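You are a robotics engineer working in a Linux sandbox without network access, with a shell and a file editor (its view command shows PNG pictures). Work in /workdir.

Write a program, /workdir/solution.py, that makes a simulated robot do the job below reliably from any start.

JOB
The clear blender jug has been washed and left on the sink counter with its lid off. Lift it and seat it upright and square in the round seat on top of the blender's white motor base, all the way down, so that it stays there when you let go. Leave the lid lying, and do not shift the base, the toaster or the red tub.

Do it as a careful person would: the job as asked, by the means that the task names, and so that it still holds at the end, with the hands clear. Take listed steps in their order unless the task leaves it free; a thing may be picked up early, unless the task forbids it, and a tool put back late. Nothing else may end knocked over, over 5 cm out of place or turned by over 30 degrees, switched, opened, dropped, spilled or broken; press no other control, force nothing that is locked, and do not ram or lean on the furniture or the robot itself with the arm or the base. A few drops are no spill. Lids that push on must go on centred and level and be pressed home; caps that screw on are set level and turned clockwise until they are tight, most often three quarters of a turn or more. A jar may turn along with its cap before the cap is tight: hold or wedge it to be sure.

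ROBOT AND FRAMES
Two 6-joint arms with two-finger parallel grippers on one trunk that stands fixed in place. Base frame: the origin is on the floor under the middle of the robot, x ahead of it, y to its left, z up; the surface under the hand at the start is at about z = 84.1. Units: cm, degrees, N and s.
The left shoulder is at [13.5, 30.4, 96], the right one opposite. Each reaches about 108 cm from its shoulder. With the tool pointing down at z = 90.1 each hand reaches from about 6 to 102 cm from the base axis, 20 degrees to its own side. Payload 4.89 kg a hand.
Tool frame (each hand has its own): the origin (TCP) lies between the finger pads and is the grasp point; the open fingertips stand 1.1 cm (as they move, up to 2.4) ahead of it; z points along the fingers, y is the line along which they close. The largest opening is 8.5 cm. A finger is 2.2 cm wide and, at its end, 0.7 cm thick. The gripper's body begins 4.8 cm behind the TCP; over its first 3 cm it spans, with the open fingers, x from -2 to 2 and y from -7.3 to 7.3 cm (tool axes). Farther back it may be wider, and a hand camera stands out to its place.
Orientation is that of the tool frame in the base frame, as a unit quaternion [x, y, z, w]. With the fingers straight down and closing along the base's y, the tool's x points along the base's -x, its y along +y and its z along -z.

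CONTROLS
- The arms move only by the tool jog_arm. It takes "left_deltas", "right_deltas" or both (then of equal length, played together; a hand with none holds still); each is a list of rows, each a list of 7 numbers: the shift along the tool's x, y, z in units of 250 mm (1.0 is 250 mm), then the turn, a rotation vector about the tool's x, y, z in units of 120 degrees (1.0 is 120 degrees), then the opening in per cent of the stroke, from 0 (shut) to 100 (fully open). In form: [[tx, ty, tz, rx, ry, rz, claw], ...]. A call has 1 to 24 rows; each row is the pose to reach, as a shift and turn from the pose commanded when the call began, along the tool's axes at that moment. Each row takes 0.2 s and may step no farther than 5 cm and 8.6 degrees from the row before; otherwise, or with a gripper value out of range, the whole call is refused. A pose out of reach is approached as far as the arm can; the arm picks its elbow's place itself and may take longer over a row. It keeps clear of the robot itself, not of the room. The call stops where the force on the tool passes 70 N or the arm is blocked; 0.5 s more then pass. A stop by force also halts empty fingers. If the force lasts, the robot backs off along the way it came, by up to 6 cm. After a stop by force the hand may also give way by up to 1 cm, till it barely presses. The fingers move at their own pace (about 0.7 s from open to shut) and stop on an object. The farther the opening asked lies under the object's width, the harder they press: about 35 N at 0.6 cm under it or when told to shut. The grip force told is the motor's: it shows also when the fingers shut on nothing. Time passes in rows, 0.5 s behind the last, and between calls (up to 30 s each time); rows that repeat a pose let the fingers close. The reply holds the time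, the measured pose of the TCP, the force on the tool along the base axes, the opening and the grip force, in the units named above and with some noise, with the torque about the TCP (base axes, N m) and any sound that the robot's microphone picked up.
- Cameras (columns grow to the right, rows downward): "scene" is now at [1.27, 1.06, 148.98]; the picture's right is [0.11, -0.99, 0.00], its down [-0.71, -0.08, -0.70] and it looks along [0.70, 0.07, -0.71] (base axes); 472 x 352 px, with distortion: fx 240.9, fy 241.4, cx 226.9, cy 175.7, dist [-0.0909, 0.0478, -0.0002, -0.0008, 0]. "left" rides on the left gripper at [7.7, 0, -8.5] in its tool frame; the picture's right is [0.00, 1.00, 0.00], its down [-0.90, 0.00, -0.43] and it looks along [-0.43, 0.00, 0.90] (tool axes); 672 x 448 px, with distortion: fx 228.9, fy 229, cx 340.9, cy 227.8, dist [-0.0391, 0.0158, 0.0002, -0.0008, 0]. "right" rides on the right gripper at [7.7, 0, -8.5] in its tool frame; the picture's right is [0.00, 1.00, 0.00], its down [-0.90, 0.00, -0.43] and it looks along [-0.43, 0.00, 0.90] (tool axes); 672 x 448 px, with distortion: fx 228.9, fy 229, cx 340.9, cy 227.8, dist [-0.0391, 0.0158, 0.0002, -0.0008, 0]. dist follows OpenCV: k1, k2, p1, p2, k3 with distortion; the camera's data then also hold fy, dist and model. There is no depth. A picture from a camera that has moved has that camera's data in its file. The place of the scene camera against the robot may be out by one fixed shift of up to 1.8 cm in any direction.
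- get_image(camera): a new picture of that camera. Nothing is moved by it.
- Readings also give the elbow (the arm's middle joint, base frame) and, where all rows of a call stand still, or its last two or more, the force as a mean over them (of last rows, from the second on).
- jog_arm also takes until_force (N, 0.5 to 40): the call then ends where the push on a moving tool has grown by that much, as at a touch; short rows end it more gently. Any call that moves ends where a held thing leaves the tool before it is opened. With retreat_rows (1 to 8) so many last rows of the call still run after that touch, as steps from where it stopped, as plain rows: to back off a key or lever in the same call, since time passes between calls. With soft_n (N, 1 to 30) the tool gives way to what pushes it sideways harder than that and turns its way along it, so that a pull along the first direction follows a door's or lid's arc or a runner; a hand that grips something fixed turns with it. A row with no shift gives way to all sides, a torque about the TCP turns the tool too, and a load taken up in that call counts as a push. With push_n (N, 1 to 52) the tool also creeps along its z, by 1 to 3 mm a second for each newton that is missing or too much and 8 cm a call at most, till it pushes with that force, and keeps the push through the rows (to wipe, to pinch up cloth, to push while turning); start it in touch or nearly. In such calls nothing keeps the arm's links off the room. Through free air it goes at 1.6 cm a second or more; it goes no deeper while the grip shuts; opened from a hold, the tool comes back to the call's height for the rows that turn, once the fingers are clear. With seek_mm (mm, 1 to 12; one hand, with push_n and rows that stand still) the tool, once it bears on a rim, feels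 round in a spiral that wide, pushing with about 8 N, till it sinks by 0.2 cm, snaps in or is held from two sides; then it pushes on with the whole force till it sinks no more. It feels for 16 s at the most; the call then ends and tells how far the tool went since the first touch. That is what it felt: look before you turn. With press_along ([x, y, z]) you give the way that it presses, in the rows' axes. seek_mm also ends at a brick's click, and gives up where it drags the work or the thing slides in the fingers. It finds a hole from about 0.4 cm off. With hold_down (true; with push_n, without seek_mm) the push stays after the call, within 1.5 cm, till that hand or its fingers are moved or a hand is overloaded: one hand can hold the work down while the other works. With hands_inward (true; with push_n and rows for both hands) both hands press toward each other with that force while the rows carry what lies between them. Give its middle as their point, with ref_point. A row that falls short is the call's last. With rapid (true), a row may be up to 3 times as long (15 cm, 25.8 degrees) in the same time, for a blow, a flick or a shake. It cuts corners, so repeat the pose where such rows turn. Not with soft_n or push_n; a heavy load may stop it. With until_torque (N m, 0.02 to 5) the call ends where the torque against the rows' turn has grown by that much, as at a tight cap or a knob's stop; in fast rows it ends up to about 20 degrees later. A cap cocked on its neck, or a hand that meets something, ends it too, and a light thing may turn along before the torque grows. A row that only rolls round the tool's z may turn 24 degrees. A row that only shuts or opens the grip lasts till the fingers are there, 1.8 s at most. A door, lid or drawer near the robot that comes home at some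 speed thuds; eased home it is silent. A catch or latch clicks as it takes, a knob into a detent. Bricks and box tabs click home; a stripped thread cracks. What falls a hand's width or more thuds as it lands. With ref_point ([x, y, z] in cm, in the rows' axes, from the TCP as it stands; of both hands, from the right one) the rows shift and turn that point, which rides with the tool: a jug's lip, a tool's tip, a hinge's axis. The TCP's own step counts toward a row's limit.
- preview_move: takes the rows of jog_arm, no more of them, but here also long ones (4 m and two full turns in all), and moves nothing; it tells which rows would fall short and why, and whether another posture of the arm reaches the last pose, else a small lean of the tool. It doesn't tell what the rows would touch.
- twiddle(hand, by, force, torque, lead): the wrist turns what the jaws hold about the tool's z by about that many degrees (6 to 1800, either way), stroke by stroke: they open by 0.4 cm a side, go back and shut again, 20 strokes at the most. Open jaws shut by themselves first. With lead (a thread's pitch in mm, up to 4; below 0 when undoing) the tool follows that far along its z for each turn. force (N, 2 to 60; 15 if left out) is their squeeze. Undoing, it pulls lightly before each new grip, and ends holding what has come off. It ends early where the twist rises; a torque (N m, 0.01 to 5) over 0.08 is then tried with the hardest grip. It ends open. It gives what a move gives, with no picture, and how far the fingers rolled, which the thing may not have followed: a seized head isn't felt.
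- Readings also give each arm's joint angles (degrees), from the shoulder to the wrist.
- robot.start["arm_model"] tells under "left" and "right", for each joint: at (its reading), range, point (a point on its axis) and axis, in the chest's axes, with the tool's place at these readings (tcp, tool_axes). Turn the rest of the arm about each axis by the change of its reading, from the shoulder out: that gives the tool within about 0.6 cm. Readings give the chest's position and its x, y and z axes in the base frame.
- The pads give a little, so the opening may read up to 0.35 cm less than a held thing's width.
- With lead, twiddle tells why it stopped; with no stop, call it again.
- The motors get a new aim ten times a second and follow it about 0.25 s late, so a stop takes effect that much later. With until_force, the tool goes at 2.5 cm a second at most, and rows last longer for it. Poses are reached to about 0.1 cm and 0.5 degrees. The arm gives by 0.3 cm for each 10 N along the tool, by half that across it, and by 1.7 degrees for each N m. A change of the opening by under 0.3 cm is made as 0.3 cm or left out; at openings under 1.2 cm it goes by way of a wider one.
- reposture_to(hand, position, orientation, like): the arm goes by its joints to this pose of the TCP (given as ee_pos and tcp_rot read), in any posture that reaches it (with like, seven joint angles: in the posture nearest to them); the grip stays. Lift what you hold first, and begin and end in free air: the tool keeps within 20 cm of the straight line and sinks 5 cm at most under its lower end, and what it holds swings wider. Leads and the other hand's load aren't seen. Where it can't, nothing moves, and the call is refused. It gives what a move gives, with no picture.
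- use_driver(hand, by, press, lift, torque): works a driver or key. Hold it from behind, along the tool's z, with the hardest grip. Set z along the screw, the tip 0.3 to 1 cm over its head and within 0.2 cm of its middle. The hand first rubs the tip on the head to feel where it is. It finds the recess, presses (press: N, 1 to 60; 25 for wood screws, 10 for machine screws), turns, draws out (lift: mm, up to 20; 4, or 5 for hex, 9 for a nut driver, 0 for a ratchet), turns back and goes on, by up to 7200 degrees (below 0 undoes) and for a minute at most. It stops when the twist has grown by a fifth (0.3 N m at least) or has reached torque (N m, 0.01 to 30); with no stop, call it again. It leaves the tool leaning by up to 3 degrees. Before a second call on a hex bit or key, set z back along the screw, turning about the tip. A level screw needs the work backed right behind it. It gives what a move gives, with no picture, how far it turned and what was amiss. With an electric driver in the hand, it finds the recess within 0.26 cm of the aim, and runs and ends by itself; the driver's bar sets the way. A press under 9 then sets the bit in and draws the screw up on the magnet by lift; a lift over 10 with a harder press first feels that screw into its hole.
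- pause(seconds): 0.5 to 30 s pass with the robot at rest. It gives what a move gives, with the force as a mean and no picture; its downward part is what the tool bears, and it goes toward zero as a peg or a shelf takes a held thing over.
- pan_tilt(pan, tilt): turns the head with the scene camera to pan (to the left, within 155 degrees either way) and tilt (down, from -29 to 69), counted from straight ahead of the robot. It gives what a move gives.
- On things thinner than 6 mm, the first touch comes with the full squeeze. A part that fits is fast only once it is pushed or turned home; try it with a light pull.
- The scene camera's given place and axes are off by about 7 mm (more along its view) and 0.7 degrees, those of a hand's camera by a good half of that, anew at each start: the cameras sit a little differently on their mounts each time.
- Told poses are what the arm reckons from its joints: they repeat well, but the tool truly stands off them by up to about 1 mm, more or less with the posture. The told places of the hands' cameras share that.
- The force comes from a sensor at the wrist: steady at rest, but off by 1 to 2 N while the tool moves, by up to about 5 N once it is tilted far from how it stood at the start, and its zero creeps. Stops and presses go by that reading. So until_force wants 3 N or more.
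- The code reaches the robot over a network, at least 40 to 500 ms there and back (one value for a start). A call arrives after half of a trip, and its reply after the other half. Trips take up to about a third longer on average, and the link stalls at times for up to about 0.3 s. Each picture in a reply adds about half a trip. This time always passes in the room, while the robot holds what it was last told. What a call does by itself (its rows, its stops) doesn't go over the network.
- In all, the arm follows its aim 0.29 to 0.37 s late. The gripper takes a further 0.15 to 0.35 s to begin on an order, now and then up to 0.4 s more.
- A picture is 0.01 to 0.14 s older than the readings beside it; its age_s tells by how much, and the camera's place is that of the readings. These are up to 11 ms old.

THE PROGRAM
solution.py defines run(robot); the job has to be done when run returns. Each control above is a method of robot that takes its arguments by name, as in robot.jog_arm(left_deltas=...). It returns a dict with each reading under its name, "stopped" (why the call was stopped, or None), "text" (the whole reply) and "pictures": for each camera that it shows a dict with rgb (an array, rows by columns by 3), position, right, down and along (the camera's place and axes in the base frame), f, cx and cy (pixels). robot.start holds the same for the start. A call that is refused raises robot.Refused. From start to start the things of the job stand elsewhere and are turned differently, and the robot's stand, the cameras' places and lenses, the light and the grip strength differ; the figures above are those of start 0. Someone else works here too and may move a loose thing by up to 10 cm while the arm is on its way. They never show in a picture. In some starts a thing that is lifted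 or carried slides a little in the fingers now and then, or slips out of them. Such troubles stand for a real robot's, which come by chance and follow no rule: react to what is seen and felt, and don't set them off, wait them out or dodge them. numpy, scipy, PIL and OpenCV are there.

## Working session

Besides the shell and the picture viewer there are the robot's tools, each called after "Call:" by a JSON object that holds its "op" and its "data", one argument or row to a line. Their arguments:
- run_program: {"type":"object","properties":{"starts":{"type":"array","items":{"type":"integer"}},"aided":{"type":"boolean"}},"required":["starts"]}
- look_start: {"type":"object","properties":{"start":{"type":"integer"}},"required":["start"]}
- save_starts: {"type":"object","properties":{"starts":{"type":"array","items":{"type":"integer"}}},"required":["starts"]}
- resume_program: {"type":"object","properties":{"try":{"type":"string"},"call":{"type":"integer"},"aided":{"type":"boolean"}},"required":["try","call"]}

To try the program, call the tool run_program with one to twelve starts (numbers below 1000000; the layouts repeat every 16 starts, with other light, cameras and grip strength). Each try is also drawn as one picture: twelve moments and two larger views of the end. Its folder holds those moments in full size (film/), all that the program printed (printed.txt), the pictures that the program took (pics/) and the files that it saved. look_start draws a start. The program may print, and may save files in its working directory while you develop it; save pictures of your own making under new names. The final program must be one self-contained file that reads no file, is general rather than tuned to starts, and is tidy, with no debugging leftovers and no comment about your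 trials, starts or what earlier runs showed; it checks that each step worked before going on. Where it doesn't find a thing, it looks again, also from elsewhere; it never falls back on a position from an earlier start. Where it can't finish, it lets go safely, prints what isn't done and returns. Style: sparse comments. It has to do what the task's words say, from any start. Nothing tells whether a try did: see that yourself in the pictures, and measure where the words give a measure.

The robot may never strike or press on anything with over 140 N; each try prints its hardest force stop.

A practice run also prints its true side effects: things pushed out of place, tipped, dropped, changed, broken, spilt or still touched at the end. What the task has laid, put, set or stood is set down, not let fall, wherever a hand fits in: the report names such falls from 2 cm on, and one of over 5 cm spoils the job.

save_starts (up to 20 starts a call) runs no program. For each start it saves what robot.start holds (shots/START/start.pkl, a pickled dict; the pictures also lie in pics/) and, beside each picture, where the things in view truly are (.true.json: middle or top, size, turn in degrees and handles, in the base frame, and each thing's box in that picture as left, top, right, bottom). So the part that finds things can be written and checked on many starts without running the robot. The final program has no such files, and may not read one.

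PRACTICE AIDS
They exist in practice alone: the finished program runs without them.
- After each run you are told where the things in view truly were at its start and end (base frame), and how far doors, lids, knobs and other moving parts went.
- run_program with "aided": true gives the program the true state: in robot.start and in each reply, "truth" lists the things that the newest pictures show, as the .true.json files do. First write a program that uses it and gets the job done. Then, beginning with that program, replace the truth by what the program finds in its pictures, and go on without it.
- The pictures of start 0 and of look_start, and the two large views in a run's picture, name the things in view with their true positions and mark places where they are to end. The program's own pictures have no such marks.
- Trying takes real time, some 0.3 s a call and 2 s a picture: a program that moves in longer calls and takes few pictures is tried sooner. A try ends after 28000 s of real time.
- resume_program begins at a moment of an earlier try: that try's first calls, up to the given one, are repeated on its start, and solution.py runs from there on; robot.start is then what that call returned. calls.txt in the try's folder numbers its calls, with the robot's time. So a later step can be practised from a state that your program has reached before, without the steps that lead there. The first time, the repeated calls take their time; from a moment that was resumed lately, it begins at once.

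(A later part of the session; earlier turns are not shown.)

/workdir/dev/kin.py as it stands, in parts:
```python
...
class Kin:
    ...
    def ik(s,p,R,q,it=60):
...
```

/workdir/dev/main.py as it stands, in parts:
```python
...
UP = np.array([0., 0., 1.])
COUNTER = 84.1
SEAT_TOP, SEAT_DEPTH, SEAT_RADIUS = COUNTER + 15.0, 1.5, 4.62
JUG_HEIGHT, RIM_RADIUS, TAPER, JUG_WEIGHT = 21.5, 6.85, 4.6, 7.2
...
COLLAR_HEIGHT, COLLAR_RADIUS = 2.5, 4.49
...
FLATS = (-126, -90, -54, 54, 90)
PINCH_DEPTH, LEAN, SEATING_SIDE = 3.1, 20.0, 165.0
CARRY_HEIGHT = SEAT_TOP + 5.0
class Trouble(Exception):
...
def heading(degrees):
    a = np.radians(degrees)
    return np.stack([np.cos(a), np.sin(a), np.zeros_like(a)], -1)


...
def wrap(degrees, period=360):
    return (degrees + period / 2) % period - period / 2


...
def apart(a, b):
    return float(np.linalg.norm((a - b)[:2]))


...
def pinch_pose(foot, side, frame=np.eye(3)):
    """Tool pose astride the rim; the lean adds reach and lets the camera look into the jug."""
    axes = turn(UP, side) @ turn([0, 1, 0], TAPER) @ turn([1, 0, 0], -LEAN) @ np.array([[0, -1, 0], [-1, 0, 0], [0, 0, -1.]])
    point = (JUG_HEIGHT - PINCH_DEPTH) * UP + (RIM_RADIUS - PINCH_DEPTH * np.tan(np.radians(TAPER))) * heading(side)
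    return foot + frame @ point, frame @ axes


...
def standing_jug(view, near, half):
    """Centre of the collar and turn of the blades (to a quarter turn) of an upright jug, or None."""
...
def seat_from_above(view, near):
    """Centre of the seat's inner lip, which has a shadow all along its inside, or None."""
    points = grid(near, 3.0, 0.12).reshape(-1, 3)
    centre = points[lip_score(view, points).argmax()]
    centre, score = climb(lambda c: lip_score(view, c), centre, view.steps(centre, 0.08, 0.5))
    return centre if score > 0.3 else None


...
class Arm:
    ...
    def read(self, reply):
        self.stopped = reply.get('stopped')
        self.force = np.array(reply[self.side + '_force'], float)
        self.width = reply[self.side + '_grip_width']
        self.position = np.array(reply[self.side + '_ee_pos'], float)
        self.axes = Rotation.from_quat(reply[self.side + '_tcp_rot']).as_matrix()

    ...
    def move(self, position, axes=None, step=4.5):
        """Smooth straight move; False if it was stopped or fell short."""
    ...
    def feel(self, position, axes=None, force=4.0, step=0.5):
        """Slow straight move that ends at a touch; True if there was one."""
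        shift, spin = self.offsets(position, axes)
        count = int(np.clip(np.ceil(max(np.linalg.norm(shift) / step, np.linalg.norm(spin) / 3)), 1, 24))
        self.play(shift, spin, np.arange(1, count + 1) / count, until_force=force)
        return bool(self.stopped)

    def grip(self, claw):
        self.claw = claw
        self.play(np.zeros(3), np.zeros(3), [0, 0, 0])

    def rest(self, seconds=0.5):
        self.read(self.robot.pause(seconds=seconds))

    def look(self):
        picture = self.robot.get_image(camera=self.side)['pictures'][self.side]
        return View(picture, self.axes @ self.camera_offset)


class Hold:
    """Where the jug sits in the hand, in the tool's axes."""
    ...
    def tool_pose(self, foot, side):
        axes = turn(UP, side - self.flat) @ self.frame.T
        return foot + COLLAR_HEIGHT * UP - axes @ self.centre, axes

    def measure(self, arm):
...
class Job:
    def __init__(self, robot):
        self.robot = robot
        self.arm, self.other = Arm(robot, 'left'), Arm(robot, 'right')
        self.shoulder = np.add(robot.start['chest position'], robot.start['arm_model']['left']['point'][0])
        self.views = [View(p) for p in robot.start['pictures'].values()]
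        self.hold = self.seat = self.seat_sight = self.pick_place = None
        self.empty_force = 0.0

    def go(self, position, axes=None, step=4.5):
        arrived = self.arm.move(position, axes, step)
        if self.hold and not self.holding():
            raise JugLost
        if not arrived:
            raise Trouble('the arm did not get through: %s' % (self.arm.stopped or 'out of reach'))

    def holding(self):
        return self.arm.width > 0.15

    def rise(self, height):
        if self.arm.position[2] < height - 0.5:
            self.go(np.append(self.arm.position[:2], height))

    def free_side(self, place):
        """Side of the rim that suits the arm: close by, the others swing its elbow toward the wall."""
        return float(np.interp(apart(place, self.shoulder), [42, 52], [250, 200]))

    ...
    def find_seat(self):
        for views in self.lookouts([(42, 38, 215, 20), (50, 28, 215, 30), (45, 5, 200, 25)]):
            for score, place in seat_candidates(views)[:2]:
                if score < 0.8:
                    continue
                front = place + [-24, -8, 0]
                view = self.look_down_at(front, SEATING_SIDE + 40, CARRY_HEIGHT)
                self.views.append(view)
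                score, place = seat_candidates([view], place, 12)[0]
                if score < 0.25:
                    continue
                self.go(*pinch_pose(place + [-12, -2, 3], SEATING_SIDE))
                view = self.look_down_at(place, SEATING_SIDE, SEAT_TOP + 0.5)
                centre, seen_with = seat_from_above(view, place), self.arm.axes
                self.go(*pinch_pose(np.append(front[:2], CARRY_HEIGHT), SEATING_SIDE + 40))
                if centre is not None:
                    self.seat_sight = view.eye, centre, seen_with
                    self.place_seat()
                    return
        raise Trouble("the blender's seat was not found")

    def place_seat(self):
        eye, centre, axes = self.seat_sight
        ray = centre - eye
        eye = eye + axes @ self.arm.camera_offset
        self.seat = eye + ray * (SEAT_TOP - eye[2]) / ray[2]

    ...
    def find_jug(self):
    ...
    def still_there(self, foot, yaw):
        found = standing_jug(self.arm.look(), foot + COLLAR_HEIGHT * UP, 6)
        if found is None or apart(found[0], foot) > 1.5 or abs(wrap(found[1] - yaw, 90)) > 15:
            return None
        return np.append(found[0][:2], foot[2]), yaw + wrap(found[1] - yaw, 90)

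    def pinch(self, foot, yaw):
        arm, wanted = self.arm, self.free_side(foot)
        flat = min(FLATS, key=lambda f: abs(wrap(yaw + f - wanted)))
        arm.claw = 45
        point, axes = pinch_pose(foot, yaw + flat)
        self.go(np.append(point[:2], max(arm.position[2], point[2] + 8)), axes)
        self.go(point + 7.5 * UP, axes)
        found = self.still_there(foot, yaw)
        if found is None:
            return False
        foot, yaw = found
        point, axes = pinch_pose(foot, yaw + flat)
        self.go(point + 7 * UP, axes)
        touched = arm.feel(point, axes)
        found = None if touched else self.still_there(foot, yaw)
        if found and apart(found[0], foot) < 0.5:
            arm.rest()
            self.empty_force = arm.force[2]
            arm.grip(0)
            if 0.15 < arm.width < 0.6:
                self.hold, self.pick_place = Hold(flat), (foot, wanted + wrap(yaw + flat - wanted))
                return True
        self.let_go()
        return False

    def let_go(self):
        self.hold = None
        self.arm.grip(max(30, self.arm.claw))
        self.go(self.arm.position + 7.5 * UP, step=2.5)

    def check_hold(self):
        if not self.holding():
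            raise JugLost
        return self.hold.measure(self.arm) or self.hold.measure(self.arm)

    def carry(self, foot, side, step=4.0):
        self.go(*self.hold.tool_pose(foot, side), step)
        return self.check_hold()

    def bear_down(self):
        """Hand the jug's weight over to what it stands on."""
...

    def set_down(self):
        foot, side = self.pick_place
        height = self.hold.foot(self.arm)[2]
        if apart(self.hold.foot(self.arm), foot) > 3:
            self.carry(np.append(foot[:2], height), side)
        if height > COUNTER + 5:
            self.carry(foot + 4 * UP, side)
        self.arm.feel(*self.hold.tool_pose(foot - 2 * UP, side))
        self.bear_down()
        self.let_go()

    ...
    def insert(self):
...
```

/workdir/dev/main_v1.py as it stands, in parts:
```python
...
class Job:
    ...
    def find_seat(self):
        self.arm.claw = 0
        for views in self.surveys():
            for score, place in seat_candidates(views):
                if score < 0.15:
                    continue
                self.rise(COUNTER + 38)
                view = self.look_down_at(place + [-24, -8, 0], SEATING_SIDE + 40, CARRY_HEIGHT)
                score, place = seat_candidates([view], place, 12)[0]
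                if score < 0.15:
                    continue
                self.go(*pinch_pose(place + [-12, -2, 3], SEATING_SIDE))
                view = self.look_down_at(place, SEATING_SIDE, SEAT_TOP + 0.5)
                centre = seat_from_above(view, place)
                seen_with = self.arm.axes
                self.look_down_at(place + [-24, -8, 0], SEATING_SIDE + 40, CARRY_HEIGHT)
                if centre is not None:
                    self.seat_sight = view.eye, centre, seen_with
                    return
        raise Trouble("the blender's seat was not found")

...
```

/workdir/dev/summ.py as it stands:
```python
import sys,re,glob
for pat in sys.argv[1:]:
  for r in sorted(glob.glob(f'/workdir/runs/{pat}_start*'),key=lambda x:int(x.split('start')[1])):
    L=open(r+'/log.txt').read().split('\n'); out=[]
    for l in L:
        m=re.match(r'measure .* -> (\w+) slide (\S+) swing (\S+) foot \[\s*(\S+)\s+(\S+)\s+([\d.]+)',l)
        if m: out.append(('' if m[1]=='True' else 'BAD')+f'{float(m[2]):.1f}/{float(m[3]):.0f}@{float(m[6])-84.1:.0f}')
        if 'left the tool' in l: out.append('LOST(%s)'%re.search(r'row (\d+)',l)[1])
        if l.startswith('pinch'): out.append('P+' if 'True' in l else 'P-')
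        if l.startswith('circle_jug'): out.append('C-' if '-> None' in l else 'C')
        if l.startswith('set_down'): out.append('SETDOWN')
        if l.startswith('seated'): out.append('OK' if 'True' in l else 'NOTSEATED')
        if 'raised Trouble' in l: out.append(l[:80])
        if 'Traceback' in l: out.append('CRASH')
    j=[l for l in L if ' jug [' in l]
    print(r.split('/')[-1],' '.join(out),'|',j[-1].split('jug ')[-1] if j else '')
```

```bash
cd /workdir; python dev/summ.py 009; grep -h place_seat runs/009*/log.txt | awk 'NR%2==0' | cut -c20-120; grep -h "^seated\|standing_jug .*100.1" runs/009*/log.txt | grep standing| cut -c13-100
```

```text
009_start1 C P+ -0.2/0@3 -0.2/0@20 -0.0/0@20 0.1/0@19 0.0/0@16 0.1/0@13 OK | [90.75 61.68 97.65] yaw -140.0 tilt 0
009_start4 C P+ 0.0/0@3 0.2/1@20 0.2/1@20 0.3/1@19 0.2/1@16 0.3/1@14 OK | [70.74 46.52 97.65] yaw 75.0 tilt 0
009_start5 C P+ -0.2/1@3 -0.1/1@20 -0.0/1@20 0.9/1@18 0.9/1@16 1.0/1@13 OK | [90.88 56.61 97.65] yaw 76.0 tilt 0
009_start6 C P+ -0.1/1@3 0.1/1@20 0.0/1@20 1.4/2@17 1.2/2@16 1.3/2@13 OK | [90.86 56.58 97.65] yaw -105.0 tilt 0
009_start7 C P+ 0.2/0@3 -0.0/0@20 -0.1/1@20 0.1/1@19 0.1/1@16 0.2/1@13 OK | [85.86 56.68 97.65] yaw -105.0 tilt 0
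009_start8 C P+ 2.8/1@-0 SETDOWN C P+ -0.0/1@3 0.5/2@19 0.3/2@20 1.0/2@18 1.1/2@16 1.1/2@13 OK | [85.81 61.61 97.65] yaw 112.0 tilt 0
009_start9 C P+ 2.4/1@0 SETDOWN C P+ 0.3/1@3 0.2/2@20 0.6/1@20 0.7/1@19 0.6/1@16 0.6/1@13 OK | [90.87 56.59 97.65] yaw 111.0 tilt 0
009_start10 C P+ -0.1/0@3 -0.1/1@20 0.0/0@20 0.0/1@19 0.1/1@16 0.0/1@14 OK | [70.69 46.69 97.65] yaw -68.0 tilt 0
009_start11 C P- C P+ 0.0/1@3 0.2/1@20 0.3/1@20 0.4/1@19 0.3/0@16 0.3/0@13 OK | [90.77 56.55 97.65] yaw -141.0 tilt 0
009_start12 C P+ -0.1/1@3 -0.1/1@20 1.3/1@19 2.0/1@19 1.9/1@16 1.9/1@13 OK | [70.73 46.71 97.65] yaw -69.0 tilt 0
009_start13 C P+ 0.1/0@3 0.2/1@20 0.3/0@20 0.3/0@19 0.2/0@16 0.4/0@13 OK | [90.71 56.53 97.65] yaw 74.0 tilt 0
009_start14 C P- C P+ -0.0/1@3 0.1/0@20 0.1/0@20 0.0/0@19 0.1/0@16 0.2/0@13 OK | [90.94 56.82 97.65] yaw 75.0 tilt 0
one seat [90.85 61.58 99.1 ] true [90.9, 61.5, 97.6] cam [-0.33  0.41 -0.13] cpu 0.0
one seat [70.73 46.56 99.1 ] true [70.9, 46.5, 97.6] cam [ 0.07  0.33 -1.07] cpu 0.0
one seat [90.82 56.45 99.1 ] true [90.9, 56.5, 97.6] cam [-0.18 -0.01 -0.06] cpu 0.0
one seat [70.23 46.71 99.1 ] true [70.9, 46.5, 97.6] cam [0. 0. 0.] cpu 0.0
one seat [91.22 56.16 99.1 ] true [90.9, 56.5, 97.6] cam [0. 0. 0.] cpu 0.0
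one seat [90.99 56.18 99.1 ] true [90.9, 56.5, 97.6] cam [0. 0. 0.] cpu 0.0
one seat [90.99 56.61 99.1 ] true [90.9, 56.5, 97.6] cam [ 0.37 -0.1   0.18] cpu 0.0
one seat [70.76 46.63 99.1 ] true [70.9, 46.5, 97.6] cam [-0.46 -0.02  0.65] cpu 0.0
one seat [90.83 56.58 99.1 ] true [90.9, 56.5, 97.6] cam [ 0.01 -0.4   0.97] cpu 0.0
one seat [90.87 56.5  99.1 ] true [90.9, 56.5, 97.6] cam [ 0.18 -0.24 -0.16] cpu 0.0
one seat [85.87 56.5  99.1 ] true [85.9, 56.5, 97.6] cam [ 0.32 -0.26  0.71] cpu 0.0
one seat [85.61 61.62 99.1 ] true [85.9, 61.5, 97.6] cam [ 0.18 -0.42  1.08] cpu 0.0
one seat [91.12 56.17 99.1 ] true [90.9, 56.5, 97.6] cam [0. 0. 0.] cpu 0.0
one seat [90.89 56.57 99.1 ] true [90.9, 56.5, 97.6] cam [ 0.3  -0.32  0.11] cpu 0.0
 [., [ 90.85  61.58 100.1 ], 6] -> [[ 90.73  61.68 100.03], 39.84]  cpu 0.1
 [., [ 70.73  46.56 100.1 ], 6] -> [[70.64 46.7  99.88], 21.85]  cpu 0.1
 [., [ 90.79  56.46 100.1 ], 6] -> [[90.7  56.42 99.77], 39.62]  cpu 0.1
 [., [ 70.69  46.36 100.1 ], 6] -> [[70.67 46.56 99.92], 21.49]  cpu 0.1
 [., [ 90.93  56.43 100.1 ], 6] -> [[90.88 56.34 99.88], 73.42]  cpu 0.1
 [., [ 90.99  56.61 100.1 ], 6] -> [[91.09 56.76 99.77], 74.88]  cpu 0.1
 [., [ 70.76  46.63 100.1 ], 6] -> [[70.82 46.61 99.85], 75.76]  cpu 0.1
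 [., [ 90.83  56.58 100.1 ], 6] -> [[90.91 56.63 99.88], 76.01]  cpu 0.1
 [., [ 90.87  56.5  100.1 ], 6] -> [[90.96 56.37 99.7 ], 75.53]  cpu 0.1
 [., [ 85.87  56.5  100.1 ], 6] -> [[85.94 56.49 99.74], 75.58]  cpu 0.1
 [., [ 85.63  61.59 100.1 ], 6] -> [[85.74 61.59 99.85], 21.61]  cpu 0.1
 [., [ 90.89  56.57 100.1 ], 6] -> [[91.05 56.47 99.77], 21.99]  cpu 0.1
```

```bash
cd /workdir; cat > dev/t7.py <<'E'
import sys,pickle; sys.path.insert(0,'dev')
from main import *
from kin import Kin
np.set_printoptions(precision=1,suppress=True,linewidth=200)
st=pickle.load(open('shots/1/start.pkl','rb')); K=Kin(st,'left')
for seat in [(90.9,61.5),(90.9,56.5),(70.9,46.5)]:
  for side in [150,165,180]:
    row=[]
    for z in [97.6,100,102,104,105,106,107,108,109,110]:
        p,R=pinch_pose(np.array([*seat,z]),side)
        q,e,P=K.ik(p,R,np.array([-17,38,33,88,104,-123.]),200)
        row.append('%.0f:%s'%(p[2],'%.0f'%q[2] if e<.1 else 'X%.1f'%e))
    print(seat,side,' '.join(row),'wallgap %.1f'%(seat[1]+14.5-P[2:,1].max()))
E
python dev/t7.py; grep -A14 "^lift" runs/009_start1/log.txt | cut -c1-150| grep jog; tail -8 runs/009_start1/log.txt | cut -c1-150;  grep -B12 -A3 "^pinch.*False" runs/009_start11/log.txt runs/009_start14/log.txt -h | cut -c1-150
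```

```text
(90.9, 61.5) 150 116:44 118:39 120:34 122:28 123:24 124:20 125:15 126:5 127:X7.3 128:X12.9 wallgap 7.8
(90.9, 61.5) 165 116:42 118:36 120:31 122:24 123:20 124:14 125:4 126:X7.6 127:X13.1 128:X18.0 wallgap 9.9
(90.9, 61.5) 180 116:35 118:29 120:22 122:10 123:X4.2 124:X10.2 125:X15.3 126:X20.1 127:X25.1 128:X31.6 wallgap 11.1
(90.9, 56.5) 150 116:47 118:42 120:38 122:32 123:29 124:25 125:21 126:16 127:7 128:X6.4 wallgap 7.8
(90.9, 56.5) 165 116:44 118:39 120:34 122:28 123:24 124:19 125:14 126:X1.2 127:X8.5 128:X14.0 wallgap 9.6
(90.9, 56.5) 180 116:37 118:31 120:24 122:15 123:6 124:X6.6 125:X12.3 126:X17.4 127:X22.5 128:X28.4 wallgap 10.9
(70.9, 46.5) 150 116:90 118:86 120:83 122:80 123:79 124:77 125:75 126:74 127:72 128:70 wallgap 7.9
(70.9, 46.5) 165 116:87 118:84 120:81 122:78 123:76 124:74 125:73 126:71 127:69 128:67 wallgap 10.1
(70.9, 46.5) 180 116:83 118:80 120:77 122:73 123:71 124:70 125:68 126:66 127:64 128:62 wallgap 12.0
  #32 jog_arm t=51.4 [ 59.79  57.22 122.31] F [ 0.4  0.4 -6.4] w 0.4 q [-21   7   0  75  87 110 -91]  
  #34 jog_arm t=54.4 [ 84.43  63.32 121.18] F [ 0.1  1.2 -6.8] w 0.4 q [ -20   42    0   29   86  104 -126]  
  #36 jog_arm t=56.0 [ 84.51  63.22 118.64] F [ 0.3  1.3 -7.1] w 0.4 q [ -21   40    0   35   90  103 -127]  
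  #38 jog_arm t=57.3 [ 84.45  63.33 118.13] F [-0.4  1.4 -7.6] w 0.4 q [ -21   40    0   36   91  104 -126]  
  #39 jog_arm t=60.0 [ 84.44  63.33 115.98] F [ 0.4  1.5 -4.2] w 0.4 q [ -21   38    0   42   96  104 -126] stopped in row 10 (left hand): the force o
  #46 jog_arm t=68.6 [ 84.36  63.36 115.94] F [ 0.3  0.8 -0.3] w 2.6 q [ -21   38    0   43   96  103 -126]  
  #47 jog_arm t=70.3 [ 84.47  63.25 123.02] F [-0.2  1.6 -0.7] w 2.6 q [ -20   43    0   23   82  104 -126]  
let_go [.] -> None  cpu 0.0
insert [.] -> None  cpu 0.7
  #48 picture 17 left jug [90.75 61.68 97.65] yaw -140.0 tilt 0
standing_jug [., [ 90.85  61.58 100.1 ], 6] -> [[ 90.73  61.68 100.03], 39.84]  cpu 0.1
seated [.] -> True  cpu 0.1
  #49 jog_arm t=73.0 [ 62.52  55.25 125.12] F [ 0.4  1.2 -0.2] w 2.6 q [ -21    4    0   76   96  104 -127]  
standing_jug [., [58.22 26.07 86.6 ], 16] -> [[58.09 26.1  86.75], 1.44]  cpu 0.1
  #18 jog_arm t=37.3 [ 55.84  20.   115.4 ] F [-0.3  1.6  0. ] w 0.0 q [13 18  0 65 63 97 -5]  
  #19 picture 8 left jug [58.16 25.95 84.15] yaw -89.0 tilt 0
standing_jug [., [58.09 26.1  86.6 ], 16] -> [[57.95 25.98 86.6 ], 1.17]  cpu 0.1
place_seat [.] -> None seat [90.82 56.45 99.1 ] true [90.9, 56.5, 97.6] cam [-0.18 -0.01 -0.06] cpu 0.0
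circle_jug [., [57.9 26.1 86.6]] -> [[58.13 25.91 84.1 ], 271.17]  cpu 0.4
find_jug [.] -> [[58.13 25.91 84.1 ], 271.17]  cpu 0.9
  #20 jog_arm t=40.5 [ 52.86  21.88 115.44] F [-0.2  1.   0.7] w 3.82 q [ 15  10   0  76  72 105 -35]  
  #21 jog_arm t=41.9 [ 52.87  21.88 109.99] F [0.  0.5 0.6] w 3.82 q [ 16  10   0  84  81 106 -34]  
  #22 picture 9 left jug [51.35 31.44 84.15] yaw -94.0 tilt 0
standing_jug [., [58.13 25.91 86.6 ], 6] -> [[52.01 30.83 86.6 ], -2.80]  cpu 0.1
still_there [., [58.13 25.91 84.1 ], 271.17] -> None  cpu 0.1
pinch [., [58.13 25.91 84.1 ], 271.17] -> False  cpu 0.1
  #23 jog_arm t=44.3 [ 52.81  21.91 117.1 ] F [-0.1  1.   0.6] w 0.0 q [ 16  10   0  74  70 106 -35]  
  #24 jog_arm t=46.5 [ 45.99  12.03 125.07] F [-0.5  0.8 -0.1] w 0.0 q [ 30  14   0  57  53 107  -5]  
  #25 picture 10 left jug [50.95 31.74 84.15] yaw -94.0 tilt 0
--
standing_jug [., [50.71 22.78 86.6 ], 16] -> [[51.01 22.9  86.67], 39.60]  cpu 0.1
  #18 jog_arm t=32.6 [ 50.74  16.3  115.48] F [0.6 0.6 0.4] w 0.0 q [15 14  0 70 63 90 13]  
  #19 picture 8 left jug [50.55 23.22 84.15] yaw 40.0 tilt 0
standing_jug [., [51.01 22.9  86.6 ], 16] -> [[51.06 23.21 86.82], 40.03]  cpu 0.1
place_seat [.] -> None seat [90.97 56.57 99.1 ] true [90.9, 56.5, 97.6] cam [ 0.29 -0.1   0.25] cpu 0.0
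circle_jug [., [50.7 23.4 86.6]] -> [[50.71 23.14 84.1 ], 40.03]  cpu 0.3
find_jug [.] -> [[50.71 23.14 84.1 ], 40.03]  cpu 0.8
  #20 jog_arm t=34.2 [ 51.2   16.59 115.47] F [0.9 0.5 0.3] w 3.81 q [14 14  0 70 63 88 18]  
  #21 jog_arm t=35.4 [ 51.2   16.52 110.03] F [0.8 0.4 0.2] w 3.81 q [14 14  0 78 71 88 18]  
  #22 picture 9 left jug [54.6  18.26 84.15] yaw 42.0 tilt 0
standing_jug [., [50.71 23.14 86.6 ], 6] -> [[54.78 18.29 86.35], 42.62]  cpu 0.1
still_there [., [50.71 23.14 84.1 ], 40.03] -> None  cpu 0.1
pinch [., [50.71 23.14 84.1 ], 40.03] -> False  cpu 0.1
  #23 jog_arm t=37.3 [ 51.18  16.52 117.09] F [ 0.8  0.4 -0.2] w 0.0 q [14 14  0 67 61 88 18]  
  #24 jog_arm t=39.9 [ 46.    12.01 125.17] F [ 0.6 -0.3 -0.1] w 0.0 q [ 30  14   0  57  53 107  -5]  
  #25 picture 10 left jug [54.6  18.26 84.15] yaw 42.0 tilt 0
```

```bash
cd /workdir; python - <<'E'
s=open('dev/main.py').read()
a=s.index('    def pinch(self, foot, yaw):')
s=s[:a]+'''    def pinch(self, foot, yaw):
        arm, wanted = self.arm, self.free_side(foot)
        flat = min(FLATS, key=lambda f: abs(wrap(yaw + f - wanted)))
        arm.claw = 45
        point, axes = pinch_pose(foot, yaw + flat)
        self.go(np.append(point[:2], max(arm.position[2], point[2] + 8)), axes)
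        self.go(point + 7.5 * UP, axes)
        found = self.still_there(foot, yaw)
        if found is None:
            return False
        foot, yaw = found
        point, axes = pinch_pose(foot, yaw + flat)
        self.go(point + 7 * UP, axes)
        touched = arm.feel(point, axes)
        found = None if touched else self.still_there(foot, yaw)
        if found and apart(found[0], foot) < 0.5:
            arm.rest()
            self.empty_force = arm.force[2]
            arm.grip(0)
            if 0.15 < arm.width < 0.6:
                self.hold, self.route = Hold(flat), [(foot, yaw + flat)]
                return True
        self.let_go(foot[2])
        return False

    def let_go(self, level):
        """Open, and rise clear of the rim of a jug that stands at that level."""
        self.hold = None
        self.arm.grip(max(30, self.arm.claw))
        self.rise(level + JUG_HEIGHT + 4.2, 2.5)

    def check_hold(self):
        if not self.holding():
            raise JugLost
        return self.hold.measure(self.arm) or self.hold.measure(self.arm)

    def carry(self, foot, side, step=4.0):
        self.go(*self.hold.tool_pose(foot, side), step)
        self.route.append((foot, side))
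        return self.check_hold()

    def lower(self, foot, side):
        touched = self.arm.feel(*self.hold.tool_pose(foot, side), step=0.4)
        self.check_hold()
        return touched

    def bear_down(self):
        """Hand the jug's weight over to what it stands on; False if nothing takes it."""
        for _ in range(6):
            self.arm.rest()
            if self.arm.force[2] - self.empty_force > -1.5:
                return True
            self.go(self.arm.position - 0.2 * UP)
        return False

    def put_back(self):
        (foot, side), *way = self.route
        for waypoint in reversed(way):
            self.carry(*waypoint, 3.0)
        self.lower(foot - 2 * UP, side)
        self.bear_down()
        self.let_go(foot[2])

    def lift(self):
        foot, side = self.route[0]
        for height, step in ((COUNTER + 4, 1.5), (CARRY_HEIGHT, 3.5)):
            seen = self.carry(np.append(foot[:2], height), side, step)
            if not seen or self.hold.slide > 1.5 or self.hold.swing > 5:
                self.put_back()
                return False
        return True

    def insert(self):
        hold, seat = self.hold, self.seat
        floor = seat - SEAT_DEPTH * UP
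        self.carry(np.append(seat[:2] + [-25, -2], CARRY_HEIGHT), SEATING_SIDE + 35)
        self.carry(seat + (3.8 - 0.4 * hold.slide) * UP, SEATING_SIDE)
        self.lower(seat + 0.8 * UP, SEATING_SIDE)
        nudges = [np.zeros(3)] + [r * heading(a + 100 * r) for r in (0.25, 0.5) for a in np.arange(0, 360, 15 / r)]
        for nudge in nudges:
            self.go(*hold.tool_pose(seat + nudge + 0.6 * UP, SEATING_SIDE))
            self.lower(floor + nudge - 0.8 * UP, SEATING_SIDE)
            if hold.foot(self.arm)[2] < floor[2] + 0.6:
                if not self.bear_down():
                    break
                self.let_go(floor[2])
                return True
        self.put_back()
        return False

    def seated(self):
        wanted = self.seat + (COLLAR_HEIGHT - SEAT_DEPTH) * UP
        for _ in range(2):
            found = standing_jug(self.arm.look(), wanted, 6)
            if found and apart(found[0], wanted) < 0.5 and -1.0 < found[0][2] - wanted[2] < 0.5:
                return True
            self.go(self.arm.position + [-3, 0, 0])
        return False

    def attempt(self):
        """Bring the jug from the counter toward the seat; True once it stands there."""
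        try:
            if not (self.pinch(*self.find_jug()) and self.lift()):
                return False
            if not self.insert():
                self.find_seat()
                return False
        except JugLost:
            self.hold = None
            if apart(self.arm.position, self.seat) > 12:
                return False
            self.let_go(SEAT_TOP - SEAT_DEPTH)
        good = self.seated()
        self.go(np.append(self.seat[:2] + [-28, -6], self.arm.position[2] + 2))
        return good

    def do(self):
        self.other.move(np.array([36, -35, COUNTER + 40]))
        self.find_seat()
        if not any(self.attempt() for _ in range(8)):
            raise Trouble('the jug could not be brought into the seat')


def run(robot):
    job = Job(robot)
    try:
        job.do()
        print('The jug is seated on the base.')
    except (Trouble, robot.Refused) as trouble:
        print('Not done:', trouble)
'''
s=s.replace('''    def rise(self, height):
        if self.arm.position[2] < height - 0.5:
            self.go(np.append(self.arm.position[:2], height))''','''    def rise(self, height, step=4.5):
        if self.arm.position[2] < height - 0.5:
            self.go(np.append(self.arm.position[:2], height), step=step)''')
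s=s.replace("self.hold = self.seat = self.seat_sight = self.pick_place = None\n        self.empty_force = 0.0","self.hold = self.seat = self.seat_sight = None\n        self.route, self.empty_force = [], 0.0")
s=s.replace('''                centre, seen_with = seat_from_above(view, place), self.arm.axes
''','''                centre = seat_from_above(view, place)
                if centre is not None:
                    self.seat_sight = np.array(view.picture['position']), centre - view.eye, self.arm.axes
''').replace('''                if centre is not None:
                    self.seat_sight = view.eye, centre, seen_with
                    self.place_seat()
''','''                if centre is not None:
                    self.place_seat()
''').replace('''        eye, centre, axes = self.seat_sight
        ray = centre - eye
''','''        eye, ray, axes = self.seat_sight
''')
open('dev/main.py','w').write(s)
E
sed -i "s/set_down/put_back/" dev/summ.py; cat dev/main.py dev/wrap.py > solution.py
```

```text
(no output)
```

Call:
{"op": "run_program", "data": {
  "starts": [15,16,17,18,19,20,21,22,23,24,25,26],
  "aided": true
}}

```text
start 15: the program ran to its end; ended at 74 s after 47 calls; force stops 0; side effects: none; picture: runs/010_start15/film.png
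truly, at the start (base frame, cm): blender jug middle [33.3, 11.7, 94.9], turned 124.0 degrees; blender seat top [70.9, 46.5, 97.6], turned -25.0 degrees; red tub lid middle [67.4, 7.0, 100.8], turned 0.0 degrees; toaster lever middle [55.0, 25.7, 96.0], slid to -0.0 (shut 0.0, open 6.8); toaster browning dial middle [51.0, 20.2, 87.5], turned to 100.0 degrees (shut 0.0, open 250.0); toaster cancel button middle [48.5, 25.6, 87.5], slid to -0.0 (shut 0.0, open 0.2); red tub middle [67.4, 7.0, 92.4], turned 0.0 degrees; toaster middle [57.6, 27.1, 92.6], turned -62.0 degrees; blender plug middle [45.4, 52.3, 86.7], turned -9.0 degrees
truly, at the end (base frame, cm): blender jug middle [71.3, 48.5, 108.4], turned 75.0 degrees; blender seat top [70.9, 46.5, 97.6], turned -25.0 degrees; toaster lever middle [55.0, 25.7, 96.0], slid to -0.0 (shut 0.0, open 6.8); tissue pack middle [41.5, -36.0, 87.9], turned -8.0 degrees; toaster middle [57.6, 27.1, 92.6], turned -62.0 degrees; blender plug middle [45.4, 52.3, 86.7], turned -9.0 degrees; blender cord middle [45.0, 44.7, 84.7]; toaster cancel button middle [48.5, 25.6, 87.5], slid to -0.0 (shut 0.0, open 0.2); blender dial middle [67.1, 38.4, 89.6], turned to 0.0 degrees (shut 0.0, open 120.0); toaster browning dial middle [51.0, 20.2, 87.5], turned to 100.0 degrees (shut 0.0, open 250.0)
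truly, parts that move: toaster lever slides from 0 (shut) to 68 (open) mm: -0 at the start, -0 to -0 on the way, -0 at the end; toaster browning dial turns from 0 (shut) to 250 (open) degrees: 100 at the start, 100 to 100 on the way, 100 at the end; toaster cancel button slides from 0 (shut) to 2 (open) mm: -0 at the start, -0 to -0 on the way, -0 at the end; blender dial turns from 0 (shut) to 120 (open) degrees: 0 at the start, 0 to 0 on the way, 0 at the end
The jug is seated on the base.

start 16: the program ran to its end; ended at 76 s after 47 calls; force stops 0; side effects: none; picture: runs/010_start16/film.png
truly, at the start (base frame, cm): blender jug middle [36.4, 8.2, 94.9], turned -95.0 degrees; blender seat top [70.9, 46.5, 97.6], turned -25.0 degrees; red tub lid middle [67.4, 7.0, 100.8], turned 0.0 degrees; red tub middle [67.4, 7.0, 92.4], turned 0.0 degrees; toaster lever middle [55.0, 25.7, 96.0], slid to -0.0 (shut 0.0, open 6.8); toaster browning dial middle [51.0, 20.2, 87.5], turned to 100.0 degrees (shut 0.0, open 250.0); blender plug middle [45.4, 52.3, 86.7], turned -9.0 degrees; toaster middle [57.6, 27.1, 92.6], turned -62.0 degrees; toaster cancel button middle [48.5, 25.6, 87.5], slid to -0.0 (shut 0.0, open 0.2); blender cord middle [45.0, 44.7, 84.7]; blender jug lid middle [65.0, -20.0, 85.6], turned 0.0 degrees; blender dial middle [67.1, 38.4, 89.6], turned to 0.0 degrees (shut 0.0, open 120.0)
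truly, at the end (base frame, cm): blender jug middle [69.2, 45.3, 108.4], turned -141.0 degrees; blender seat top [70.9, 46.5, 97.6], turned -25.0 degrees; toaster lever middle [55.0, 25.7, 96.0], slid to -0.0 (shut 0.0, open 6.8); tissue pack middle [41.5, -36.0, 87.9], turned -8.0 degrees; toaster middle [57.6, 27.1, 92.6], turned -62.0 degrees; blender plug middle [45.4, 52.3, 86.7], turned -9.0 degrees; blender cord middle [45.0, 44.7, 84.7]; toaster cancel button middle [48.5, 25.6, 87.5], slid to -0.0 (shut 0.0, open 0.2); blender dial middle [67.1, 38.4, 89.6], turned to 0.0 degrees (shut 0.0, open 120.0); toaster browning dial middle [51.0, 20.2, 87.5], turned to 100.0 degrees (shut 0.0, open 250.0); blender middle [70.9, 46.4, 91.6], turned -25.0 degrees
truly, parts that move: toaster lever slides from 0 (shut) to 68 (open) mm: -0 at the start, -0 to -0 on the way, -0 at the end; toaster browning dial turns from 0 (shut) to 250 (open) degrees: 100 at the start, 100 to 100 on the way, 100 at the end; toaster cancel button slides from 0 (shut) to 2 (open) mm: -0 at the start, -0 to -0 on the way, -0 at the end; blender dial turns from 0 (shut) to 120 (open) degrees: 0 at the start, 0 to 0 on the way, 0 at the end
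The jug is seated on the base.

start 17: the program ran to its end; ended at 69 s after 47 calls; force stops 0; side effects: none; picture: runs/010_start17/film.png
truly, at the start (base frame, cm): blender jug middle [47.0, 28.7, 94.9], turned -109.0 degrees; blender seat top [90.9, 61.5, 97.6], turned -25.0 degrees; tissue pack middle [61.5, -21.0, 87.9], turned -8.0 degrees
truly, at the end (base frame, cm): blender jug middle [89.2, 60.3, 108.4], turned -141.0 degrees; blender seat top [90.9, 61.5, 97.6], turned -25.0 degrees; toaster lever middle [75.0, 40.7, 96.0], slid to -0.0 (shut 0.0, open 6.8); toaster middle [77.6, 42.1, 92.6], turned -62.0 degrees; blender plug middle [65.4, 67.3, 86.7], turned -9.0 degrees; blender cord middle [65.0, 59.7, 84.7]; toaster cancel button middle [68.5, 40.6, 87.5], slid to -0.0 (shut 0.0, open 0.2); blender dial middle [87.1, 53.4, 89.6], turned to 0.0 degrees (shut 0.0, open 120.0); toaster browning dial middle [71.0, 35.2, 87.5], turned to 100.0 degrees (shut 0.0, open 250.0); blender middle [90.9, 61.4, 91.6], turned -25.0 degrees
truly, parts that move: toaster lever slides from 0 (shut) to 68 (open) mm: -0 at the start, -0 to -0 on the way, -0 at the end; toaster cancel button slides from 0 (shut) to 2 (open) mm: -0 at the start, -0 to -0 on the way, -0 at the end; toaster browning dial turns from 0 (shut) to 250 (open) degrees: 100 at the start, 100 to 100 on the way, 100 at the end; blender dial turns from 0 (shut) to 120 (open) degrees: 0 at the start, 0 to 0 on the way, 0 at the end
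The jug is seated on the base.

start 18: the program ran to its end; ended at 81 s after 47 calls; force stops 0; side effects: none; picture: runs/010_start18/film.png
truly, at the start (base frame, cm): blender jug middle [52.9, 31.8, 94.9], turned 88.0 degrees; blender seat top [90.9, 56.5, 97.6], turned -25.0 degrees
truly, at the end (base frame, cm): blender jug middle [91.2, 58.5, 108.4], turned 74.0 degrees; blender seat top [90.9, 56.5, 97.6], turned -25.0 degrees; toaster lever middle [75.0, 35.7, 96.0], slid to -0.0 (shut 0.0, open 6.8); toaster middle [77.6, 37.1, 92.6], turned -62.0 degrees; blender plug middle [65.4, 62.3, 86.7], turned -9.0 degrees; blender cord middle [65.0, 54.7, 84.7]; toaster cancel button middle [68.5, 35.6, 87.5], slid to -0.0 (shut 0.0, open 0.2); blender dial middle [87.1, 48.4, 89.6], turned to 0.0 degrees (shut 0.0, open 120.0); toaster browning dial middle [71.0, 30.2, 87.5], turned to 100.0 degrees (shut 0.0, open 250.0)
truly, parts that move: toaster lever slides from 0 (shut) to 68 (open) mm: -0 at the start, -0 to -0 on the way, -0 at the end; blender dial turns from 0 (shut) to 120 (open) degrees: 0 at the start, 0 to 0 on the way, 0 at the end; toaster browning dial turns from 0 (shut) to 250 (open) degrees: 100 at the start, 100 to 100 on the way, 100 at the end; toaster cancel button slides from 0 (shut) to 2 (open) mm: -0 at the start, -0 to -0 on the way, -0 at the end
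The jug is seated on the base.

start 19: the program ran to its end; ended at 91 s after 49 calls; force stops 0; side effects: none; picture: runs/010_start19/film.png
truly, at the start (base frame, cm): blender jug middle [52.3, 20.5, 94.9], turned 48.0 degrees; blender seat top [90.9, 56.5, 97.6], turned -25.0 degrees; toaster lever middle [75.0, 35.7, 96.0], slid to -0.0 (shut 0.0, open 6.8); toaster cancel button middle [68.5, 35.6, 87.5], slid to -0.0 (shut 0.0, open 0.2); blender cord middle [65.0, 54.7, 84.7]; blender plug middle [65.4, 62.3, 86.7], turned -9.0 degrees; toaster browning dial middle [71.0, 30.2, 87.5], turned to 100.0 degrees (shut 0.0, open 250.0); toaster middle [77.6, 37.1, 92.6], turned -62.0 degrees
truly, at the end (base frame, cm): blender jug middle [91.3, 58.7, 108.4], turned 76.0 degrees; blender seat top [90.9, 56.5, 97.6], turned -25.0 degrees; toaster lever middle [75.0, 35.7, 96.0], slid to -0.0 (shut 0.0, open 6.8); toaster middle [77.6, 37.1, 92.6], turned -62.0 degrees; blender plug middle [65.4, 62.3, 86.7], turned -9.0 degrees; blender cord middle [65.0, 54.7, 84.7]; toaster cancel button middle [68.5, 35.6, 87.5], slid to -0.0 (shut 0.0, open 0.2); blender dial middle [87.1, 48.4, 89.6], turned to 0.0 degrees (shut 0.0, open 120.0); toaster browning dial middle [71.0, 30.2, 87.5], turned to 100.0 degrees (shut 0.0, open 250.0); blender middle [90.9, 56.4, 91.6], turned -25.0 degrees
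truly, parts that move: toaster lever slides from 0 (shut) to 68 (open) mm: -0 at the start, -0 to -0 on the way, -0 at the end; toaster cancel button slides from 0 (shut) to 2 (open) mm: -0 at the start, -0 to -0 on the way, -0 at the end; toaster browning dial turns from 0 (shut) to 250 (open) degrees: 100 at the start, 100 to 100 on the way, 100 at the end; blender dial turns from 0 (shut) to 120 (open) degrees: 0 at the start, 0 to 0 on the way, 0 at the end
The jug is seated on the base.

start 20: the program ran to its end; ended at 73 s after 47 calls; force stops 0; side effects: none; picture: runs/010_start20/film.png
truly, at the start (base frame, cm): blender jug middle [33.8, 11.2, 94.9], turned 108.0 degrees; blender seat top [70.9, 46.5, 97.6], turned -25.0 degrees; toaster lever middle [55.0, 25.7, 96.0], slid to -0.0 (shut 0.0, open 6.8); red tub lid middle [67.4, 7.0, 100.8], turned 0.0 degrees; toaster middle [57.6, 27.1, 92.6], turned -62.0 degrees; toaster cancel button middle [48.5, 25.6, 87.5], slid to -0.0 (shut 0.0, open 0.2); blender plug middle [45.4, 52.3, 86.7], turned -9.0 degrees; toaster browning dial middle [51.0, 20.2, 87.5], turned to 100.0 degrees (shut 0.0, open 250.0); blender cord middle [45.0, 44.7, 84.7]; red tub middle [67.4, 7.0, 92.4], turned 0.0 degrees; blender dial middle [67.1, 38.4, 89.6], turned to 0.0 degrees (shut 0.0, open 120.0)
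truly, at the end (base frame, cm): blender jug middle [71.3, 48.6, 108.4], turned 76.0 degrees; blender seat top [70.9, 46.5, 97.6], turned -25.0 degrees; toaster lever middle [55.0, 25.7, 96.0], slid to -0.0 (shut 0.0, open 6.8); tissue pack middle [41.5, -36.0, 87.9], turned -8.0 degrees; toaster middle [57.6, 27.1, 92.6], turned -62.0 degrees; blender plug middle [45.4, 52.3, 86.7], turned -9.0 degrees; blender cord middle [45.0, 44.7, 84.7]; toaster cancel button middle [48.5, 25.6, 87.5], slid to -0.0 (shut 0.0, open 0.2); blender dial middle [67.1, 38.4, 89.6], turned to 0.0 degrees (shut 0.0, open 120.0); toaster browning dial middle [51.0, 20.2, 87.5], turned to 100.0 degrees (shut 0.0, open 250.0); blender middle [70.9, 46.4, 91.6], turned -25.0 degrees
truly, parts that move: toaster lever slides from 0 (shut) to 68 (open) mm: -0 at the start, -0 to -0 on the way, -0 at the end; toaster cancel button slides from 0 (shut) to 2 (open) mm: -0 at the start, -0 to -0 on the way, -0 at the end; toaster browning dial turns from 0 (shut) to 250 (open) degrees: 100 at the start, 100 to 100 on the way, 100 at the end; blender dial turns from 0 (shut) to 120 (open) degrees: 0 at the start, 0 to 0 on the way, 0 at the end
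The jug is seated on the base.

start 21: the program ran to its end; ended at 99 s after 60 calls; force stops 0; side effects: none; picture: runs/010_start21/film.png
truly, at the start (base frame, cm): blender jug middle [52.9, 29.9, 94.9], turned 90.0 degrees; blender seat top [90.9, 56.5, 97.6], turned -25.0 degrees
truly, at the end (base frame, cm): blender jug middle [91.2, 58.9, 108.4], turned 77.0 degrees; blender seat top [90.9, 56.5, 97.6], turned -25.0 degrees; toaster lever middle [75.0, 35.7, 96.0], slid to -0.0 (shut 0.0, open 6.8); toaster middle [77.6, 37.1, 92.6], turned -62.0 degrees; blender plug middle [65.4, 62.3, 86.7], turned -9.0 degrees; blender cord middle [65.0, 54.7, 84.7]; toaster cancel button middle [68.5, 35.6, 87.5], slid to -0.0 (shut 0.0, open 0.2); blender dial middle [87.1, 48.4, 89.6], turned to 0.0 degrees (shut 0.0, open 120.0); toaster browning dial middle [71.0, 30.2, 87.5], turned to 100.0 degrees (shut 0.0, open 250.0)
truly, parts that move: toaster lever slides from 0 (shut) to 68 (open) mm: -0 at the start, -0 to -0 on the way, -0 at the end; blender dial turns from 0 (shut) to 120 (open) degrees: 0 at the start, 0 to 0 on the way, 0 at the end; toaster browning dial turns from 0 (shut) to 250 (open) degrees: 100 at the start, 100 to 100 on the way, 100 at the end; toaster cancel button slides from 0 (shut) to 2 (open) mm: -0 at the start, -0 to -0 on the way, -0 at the end
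The jug is seated on the base.

start 22: the program ran to its end; ended at 97 s after 60 calls; force stops 0; side effects: none; picture: runs/010_start22/film.png
truly, at the start (base frame, cm): blender jug middle [50.7, 19.0, 94.9], turned -69.0 degrees; blender seat top [90.9, 56.5, 97.6], turned -25.0 degrees; toaster lever middle [75.0, 35.7, 96.0], slid to -0.0 (shut 0.0, open 6.8); toaster cancel button middle [68.5, 35.6, 87.5], slid to -0.0 (shut 0.0, open 0.2); blender cord middle [65.0, 54.7, 84.7]; blender plug middle [65.4, 62.3, 86.7], turned -9.0 degrees
truly, at the end (base frame, cm): blender jug middle [90.2, 54.7, 108.4], turned -105.0 degrees; blender seat top [90.9, 56.5, 97.6], turned -25.0 degrees; toaster lever middle [75.0, 35.7, 96.0], slid to -0.0 (shut 0.0, open 6.8); toaster middle [77.6, 37.1, 92.6], turned -62.0 degrees; blender plug middle [65.4, 62.3, 86.7], turned -9.0 degrees; blender cord middle [65.0, 54.7, 84.7]; toaster cancel button middle [68.5, 35.6, 87.5], slid to -0.0 (shut 0.0, open 0.2); blender dial middle [87.1, 48.4, 89.6], turned to 0.0 degrees (shut 0.0, open 120.0); toaster browning dial middle [71.0, 30.2, 87.5], turned to 100.0 degrees (shut 0.0, open 250.0); blender middle [90.9, 56.4, 91.6], turned -25.0 degrees
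truly, parts that move: toaster lever slides from 0 (shut) to 68 (open) mm: -0 at the start, -0 to -0 on the way, -0 at the end; toaster cancel button slides from 0 (shut) to 2 (open) mm: -0 at the start, -0 to -0 on the way, -0 at the end; blender dial turns from 0 (shut) to 120 (open) degrees: 0 at the start, 0 to 0 on the way, 0 at the end; toaster browning dial turns from 0 (shut) to 250 (open) degrees: 100 at the start, 100 to 100 on the way, 100 at the end
The jug is seated on the base.

start 23: the program ran to its end; ended at 96 s after 67 calls; force stops 0; side effects: none; picture: runs/010_start23/film.png
truly, at the start (base frame, cm): blender jug middle [48.2, 26.9, 94.9], turned -16.0 degrees; blender seat top [85.9, 56.5, 97.6], turned -25.0 degrees
truly, at the end (base frame, cm): blender jug middle [49.0, 3.2, 5.1], turned 44.0 degrees; blender seat top [85.9, 56.5, 97.6], turned -25.0 degrees; red tub lid middle [82.4, 17.0, 100.8], turned 0.0 degrees; tissue pack middle [56.5, -26.0, 87.9], turned -8.0 degrees; red tub middle [82.4, 17.0, 92.4], turned 0.0 degrees
truly, parts that move: toaster lever slides from 0 (shut) to 68 (open) mm: -0 at the start, -0 to -0 on the way, -0 at the end; toaster browning dial turns from 0 (shut) to 250 (open) degrees: 100 at the start, 100 to 100 on the way, 100 at the end; blender dial turns from 0 (shut) to 120 (open) degrees: 0 at the start, 0 to 0 on the way, 0 at the end; toaster cancel button slides from 0 (shut) to 2 (open) mm: -0 at the start, -0 to -0 on the way, -0 at the end
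Not done: the arm did not get through: out of reach

start 24: the program ran to its end; ended at 70 s after 49 calls; force stops 0; side effects: none; picture: runs/010_start24/film.png
truly, at the start (base frame, cm): blender jug middle [47.9, 32.4, 94.9], turned -152.0 degrees; blender seat top [85.9, 61.5, 97.6], turned -25.0 degrees; toaster lever middle [70.0, 40.7, 96.0], slid to -0.0 (shut 0.0, open 6.8); blender plug middle [60.4, 67.3, 86.7], turned -9.0 degrees; blender cord middle [60.0, 59.7, 84.7]
truly, at the end (base frame, cm): blender jug middle [85.0, 63.6, 108.4], turned 112.0 degrees; blender seat top [85.9, 61.5, 97.6], turned -25.0 degrees; toaster lever middle [70.0, 40.7, 96.0], slid to -0.0 (shut 0.0, open 6.8); toaster middle [72.6, 42.1, 92.6], turned -62.0 degrees; blender plug middle [60.4, 67.3, 86.7], turned -9.0 degrees; blender cord middle [60.0, 59.7, 84.7]; toaster cancel button middle [63.5, 40.6, 87.5], slid to -0.0 (shut 0.0, open 0.2); blender dial middle [82.1, 53.4, 89.6], turned to 0.0 degrees (shut 0.0, open 120.0); toaster browning dial middle [66.0, 35.2, 87.5], turned to 100.0 degrees (shut 0.0, open 250.0); tissue pack middle [56.5, -21.0, 87.9], turned -8.0 degrees; blender middle [85.9, 61.4, 91.6], turned -25.0 degrees
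truly, parts that move: toaster lever slides from 0 (shut) to 68 (open) mm: -0 at the start, -0 to -0 on the way, -0 at the end; toaster browning dial turns from 0 (shut) to 250 (open) degrees: 100 at the start, 100 to 100 on the way, 100 at the end; blender dial turns from 0 (shut) to 120 (open) degrees: 0 at the start, 0 to 0 on the way, 0 at the end; toaster cancel button slides from 0 (shut) to 2 (open) mm: -0 at the start, -0 to -0 on the way, -0 at the end
The jug is seated on the base.

start 25: the program ran to its end; ended at 346 s after 213 calls; force stops 0; side effects: none; picture: runs/010_start25/film.png
truly, at the start (base frame, cm): blender jug middle [50.8, 27.3, 94.9], turned -157.0 degrees; blender seat top [90.9, 56.5, 97.6], turned -25.0 degrees
truly, at the end (base frame, cm): blender jug middle [52.6, 18.2, 94.9], turned -161.0 degrees; blender seat top [90.9, 56.5, 97.6], turned -25.0 degrees; toaster browning dial middle [71.0, 30.2, 87.5], turned to 100.0 degrees (shut 0.0, open 250.0); toaster lever middle [75.0, 35.7, 96.0], slid to -0.0 (shut 0.0, open 6.8); toaster cancel button middle [68.5, 35.6, 87.5], slid to -0.0 (shut 0.0, open 0.2); red tub lid middle [87.4, 17.0, 100.8], turned 0.0 degrees; toaster middle [77.6, 37.1, 92.6], turned -62.0 degrees; red tub middle [87.4, 17.0, 92.4], turned 0.0 degrees
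truly, parts that move: toaster lever slides from 0 (shut) to 68 (open) mm: -0 at the start, -0 to -0 on the way, -0 at the end; toaster browning dial turns from 0 (shut) to 250 (open) degrees: 100 at the start, 100 to 100 on the way, 100 at the end; blender dial turns from 0 (shut) to 120 (open) degrees: 0 at the start, 0 to 0 on the way, 0 at the end; toaster cancel button slides from 0 (shut) to 2 (open) mm: -0 at the start, -0 to -0 on the way, -0 at the end
Not done: the jug could not be brought into the seat

start 26: the program ran to its end; ended at 71 s after 47 calls; force stops 0; side effects: none; picture: runs/010_start26/film.png
truly, at the start (base frame, cm): blender jug middle [29.3, 10.7, 94.9], turned 27.0 degrees; blender seat top [70.9, 46.5, 97.6], turned -25.0 degrees; red tub lid middle [67.4, 7.0, 100.8], turned 0.0 degrees; toaster lever middle [55.0, 25.7, 96.0], slid to -0.0 (shut 0.0, open 6.8); blender plug middle [45.4, 52.3, 86.7], turned -9.0 degrees; blender cord middle [45.0, 44.7, 84.7]; toaster cancel button middle [48.5, 25.6, 87.5], slid to -0.0 (shut 0.0, open 0.2)
truly, at the end (base frame, cm): blender jug middle [71.4, 44.7, 108.4], turned -69.0 degrees; blender seat top [70.9, 46.5, 97.6], turned -25.0 degrees; toaster lever middle [55.0, 25.7, 96.0], slid to -0.0 (shut 0.0, open 6.8); tissue pack middle [41.5, -36.0, 87.9], turned -8.0 degrees; toaster middle [57.6, 27.1, 92.6], turned -62.0 degrees; blender plug middle [45.4, 52.3, 86.7], turned -9.0 degrees; blender cord middle [45.0, 44.7, 84.7]; toaster cancel button middle [48.5, 25.6, 87.5], slid to -0.0 (shut 0.0, open 0.2); blender dial middle [67.1, 38.4, 89.6], turned to 0.0 degrees (shut 0.0, open 120.0); toaster browning dial middle [51.0, 20.2, 87.5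], turned to 100.0 degrees (shut 0.0, open 250.0); blender middle [70.9, 46.4, 91.6], turned -25.0 degrees
truly, parts that move: toaster lever slides from 0 (shut) to 68 (open) mm: -0 at the start, -0 to -0 on the way, -0 at the end; toaster cancel button slides from 0 (shut) to 2 (open) mm: -0 at the start, -0 to -0 on the way, -0 at the end; toaster browning dial turns from 0 (shut) to 250 (open) degrees: 100 at the start, 100 to 100 on the way, 100 at the end; blender dial turns from 0 (shut) to 120 (open) degrees: 0 at the start, 0 to 0 on the way, 0 at the end
The jug is seated on the base.
```

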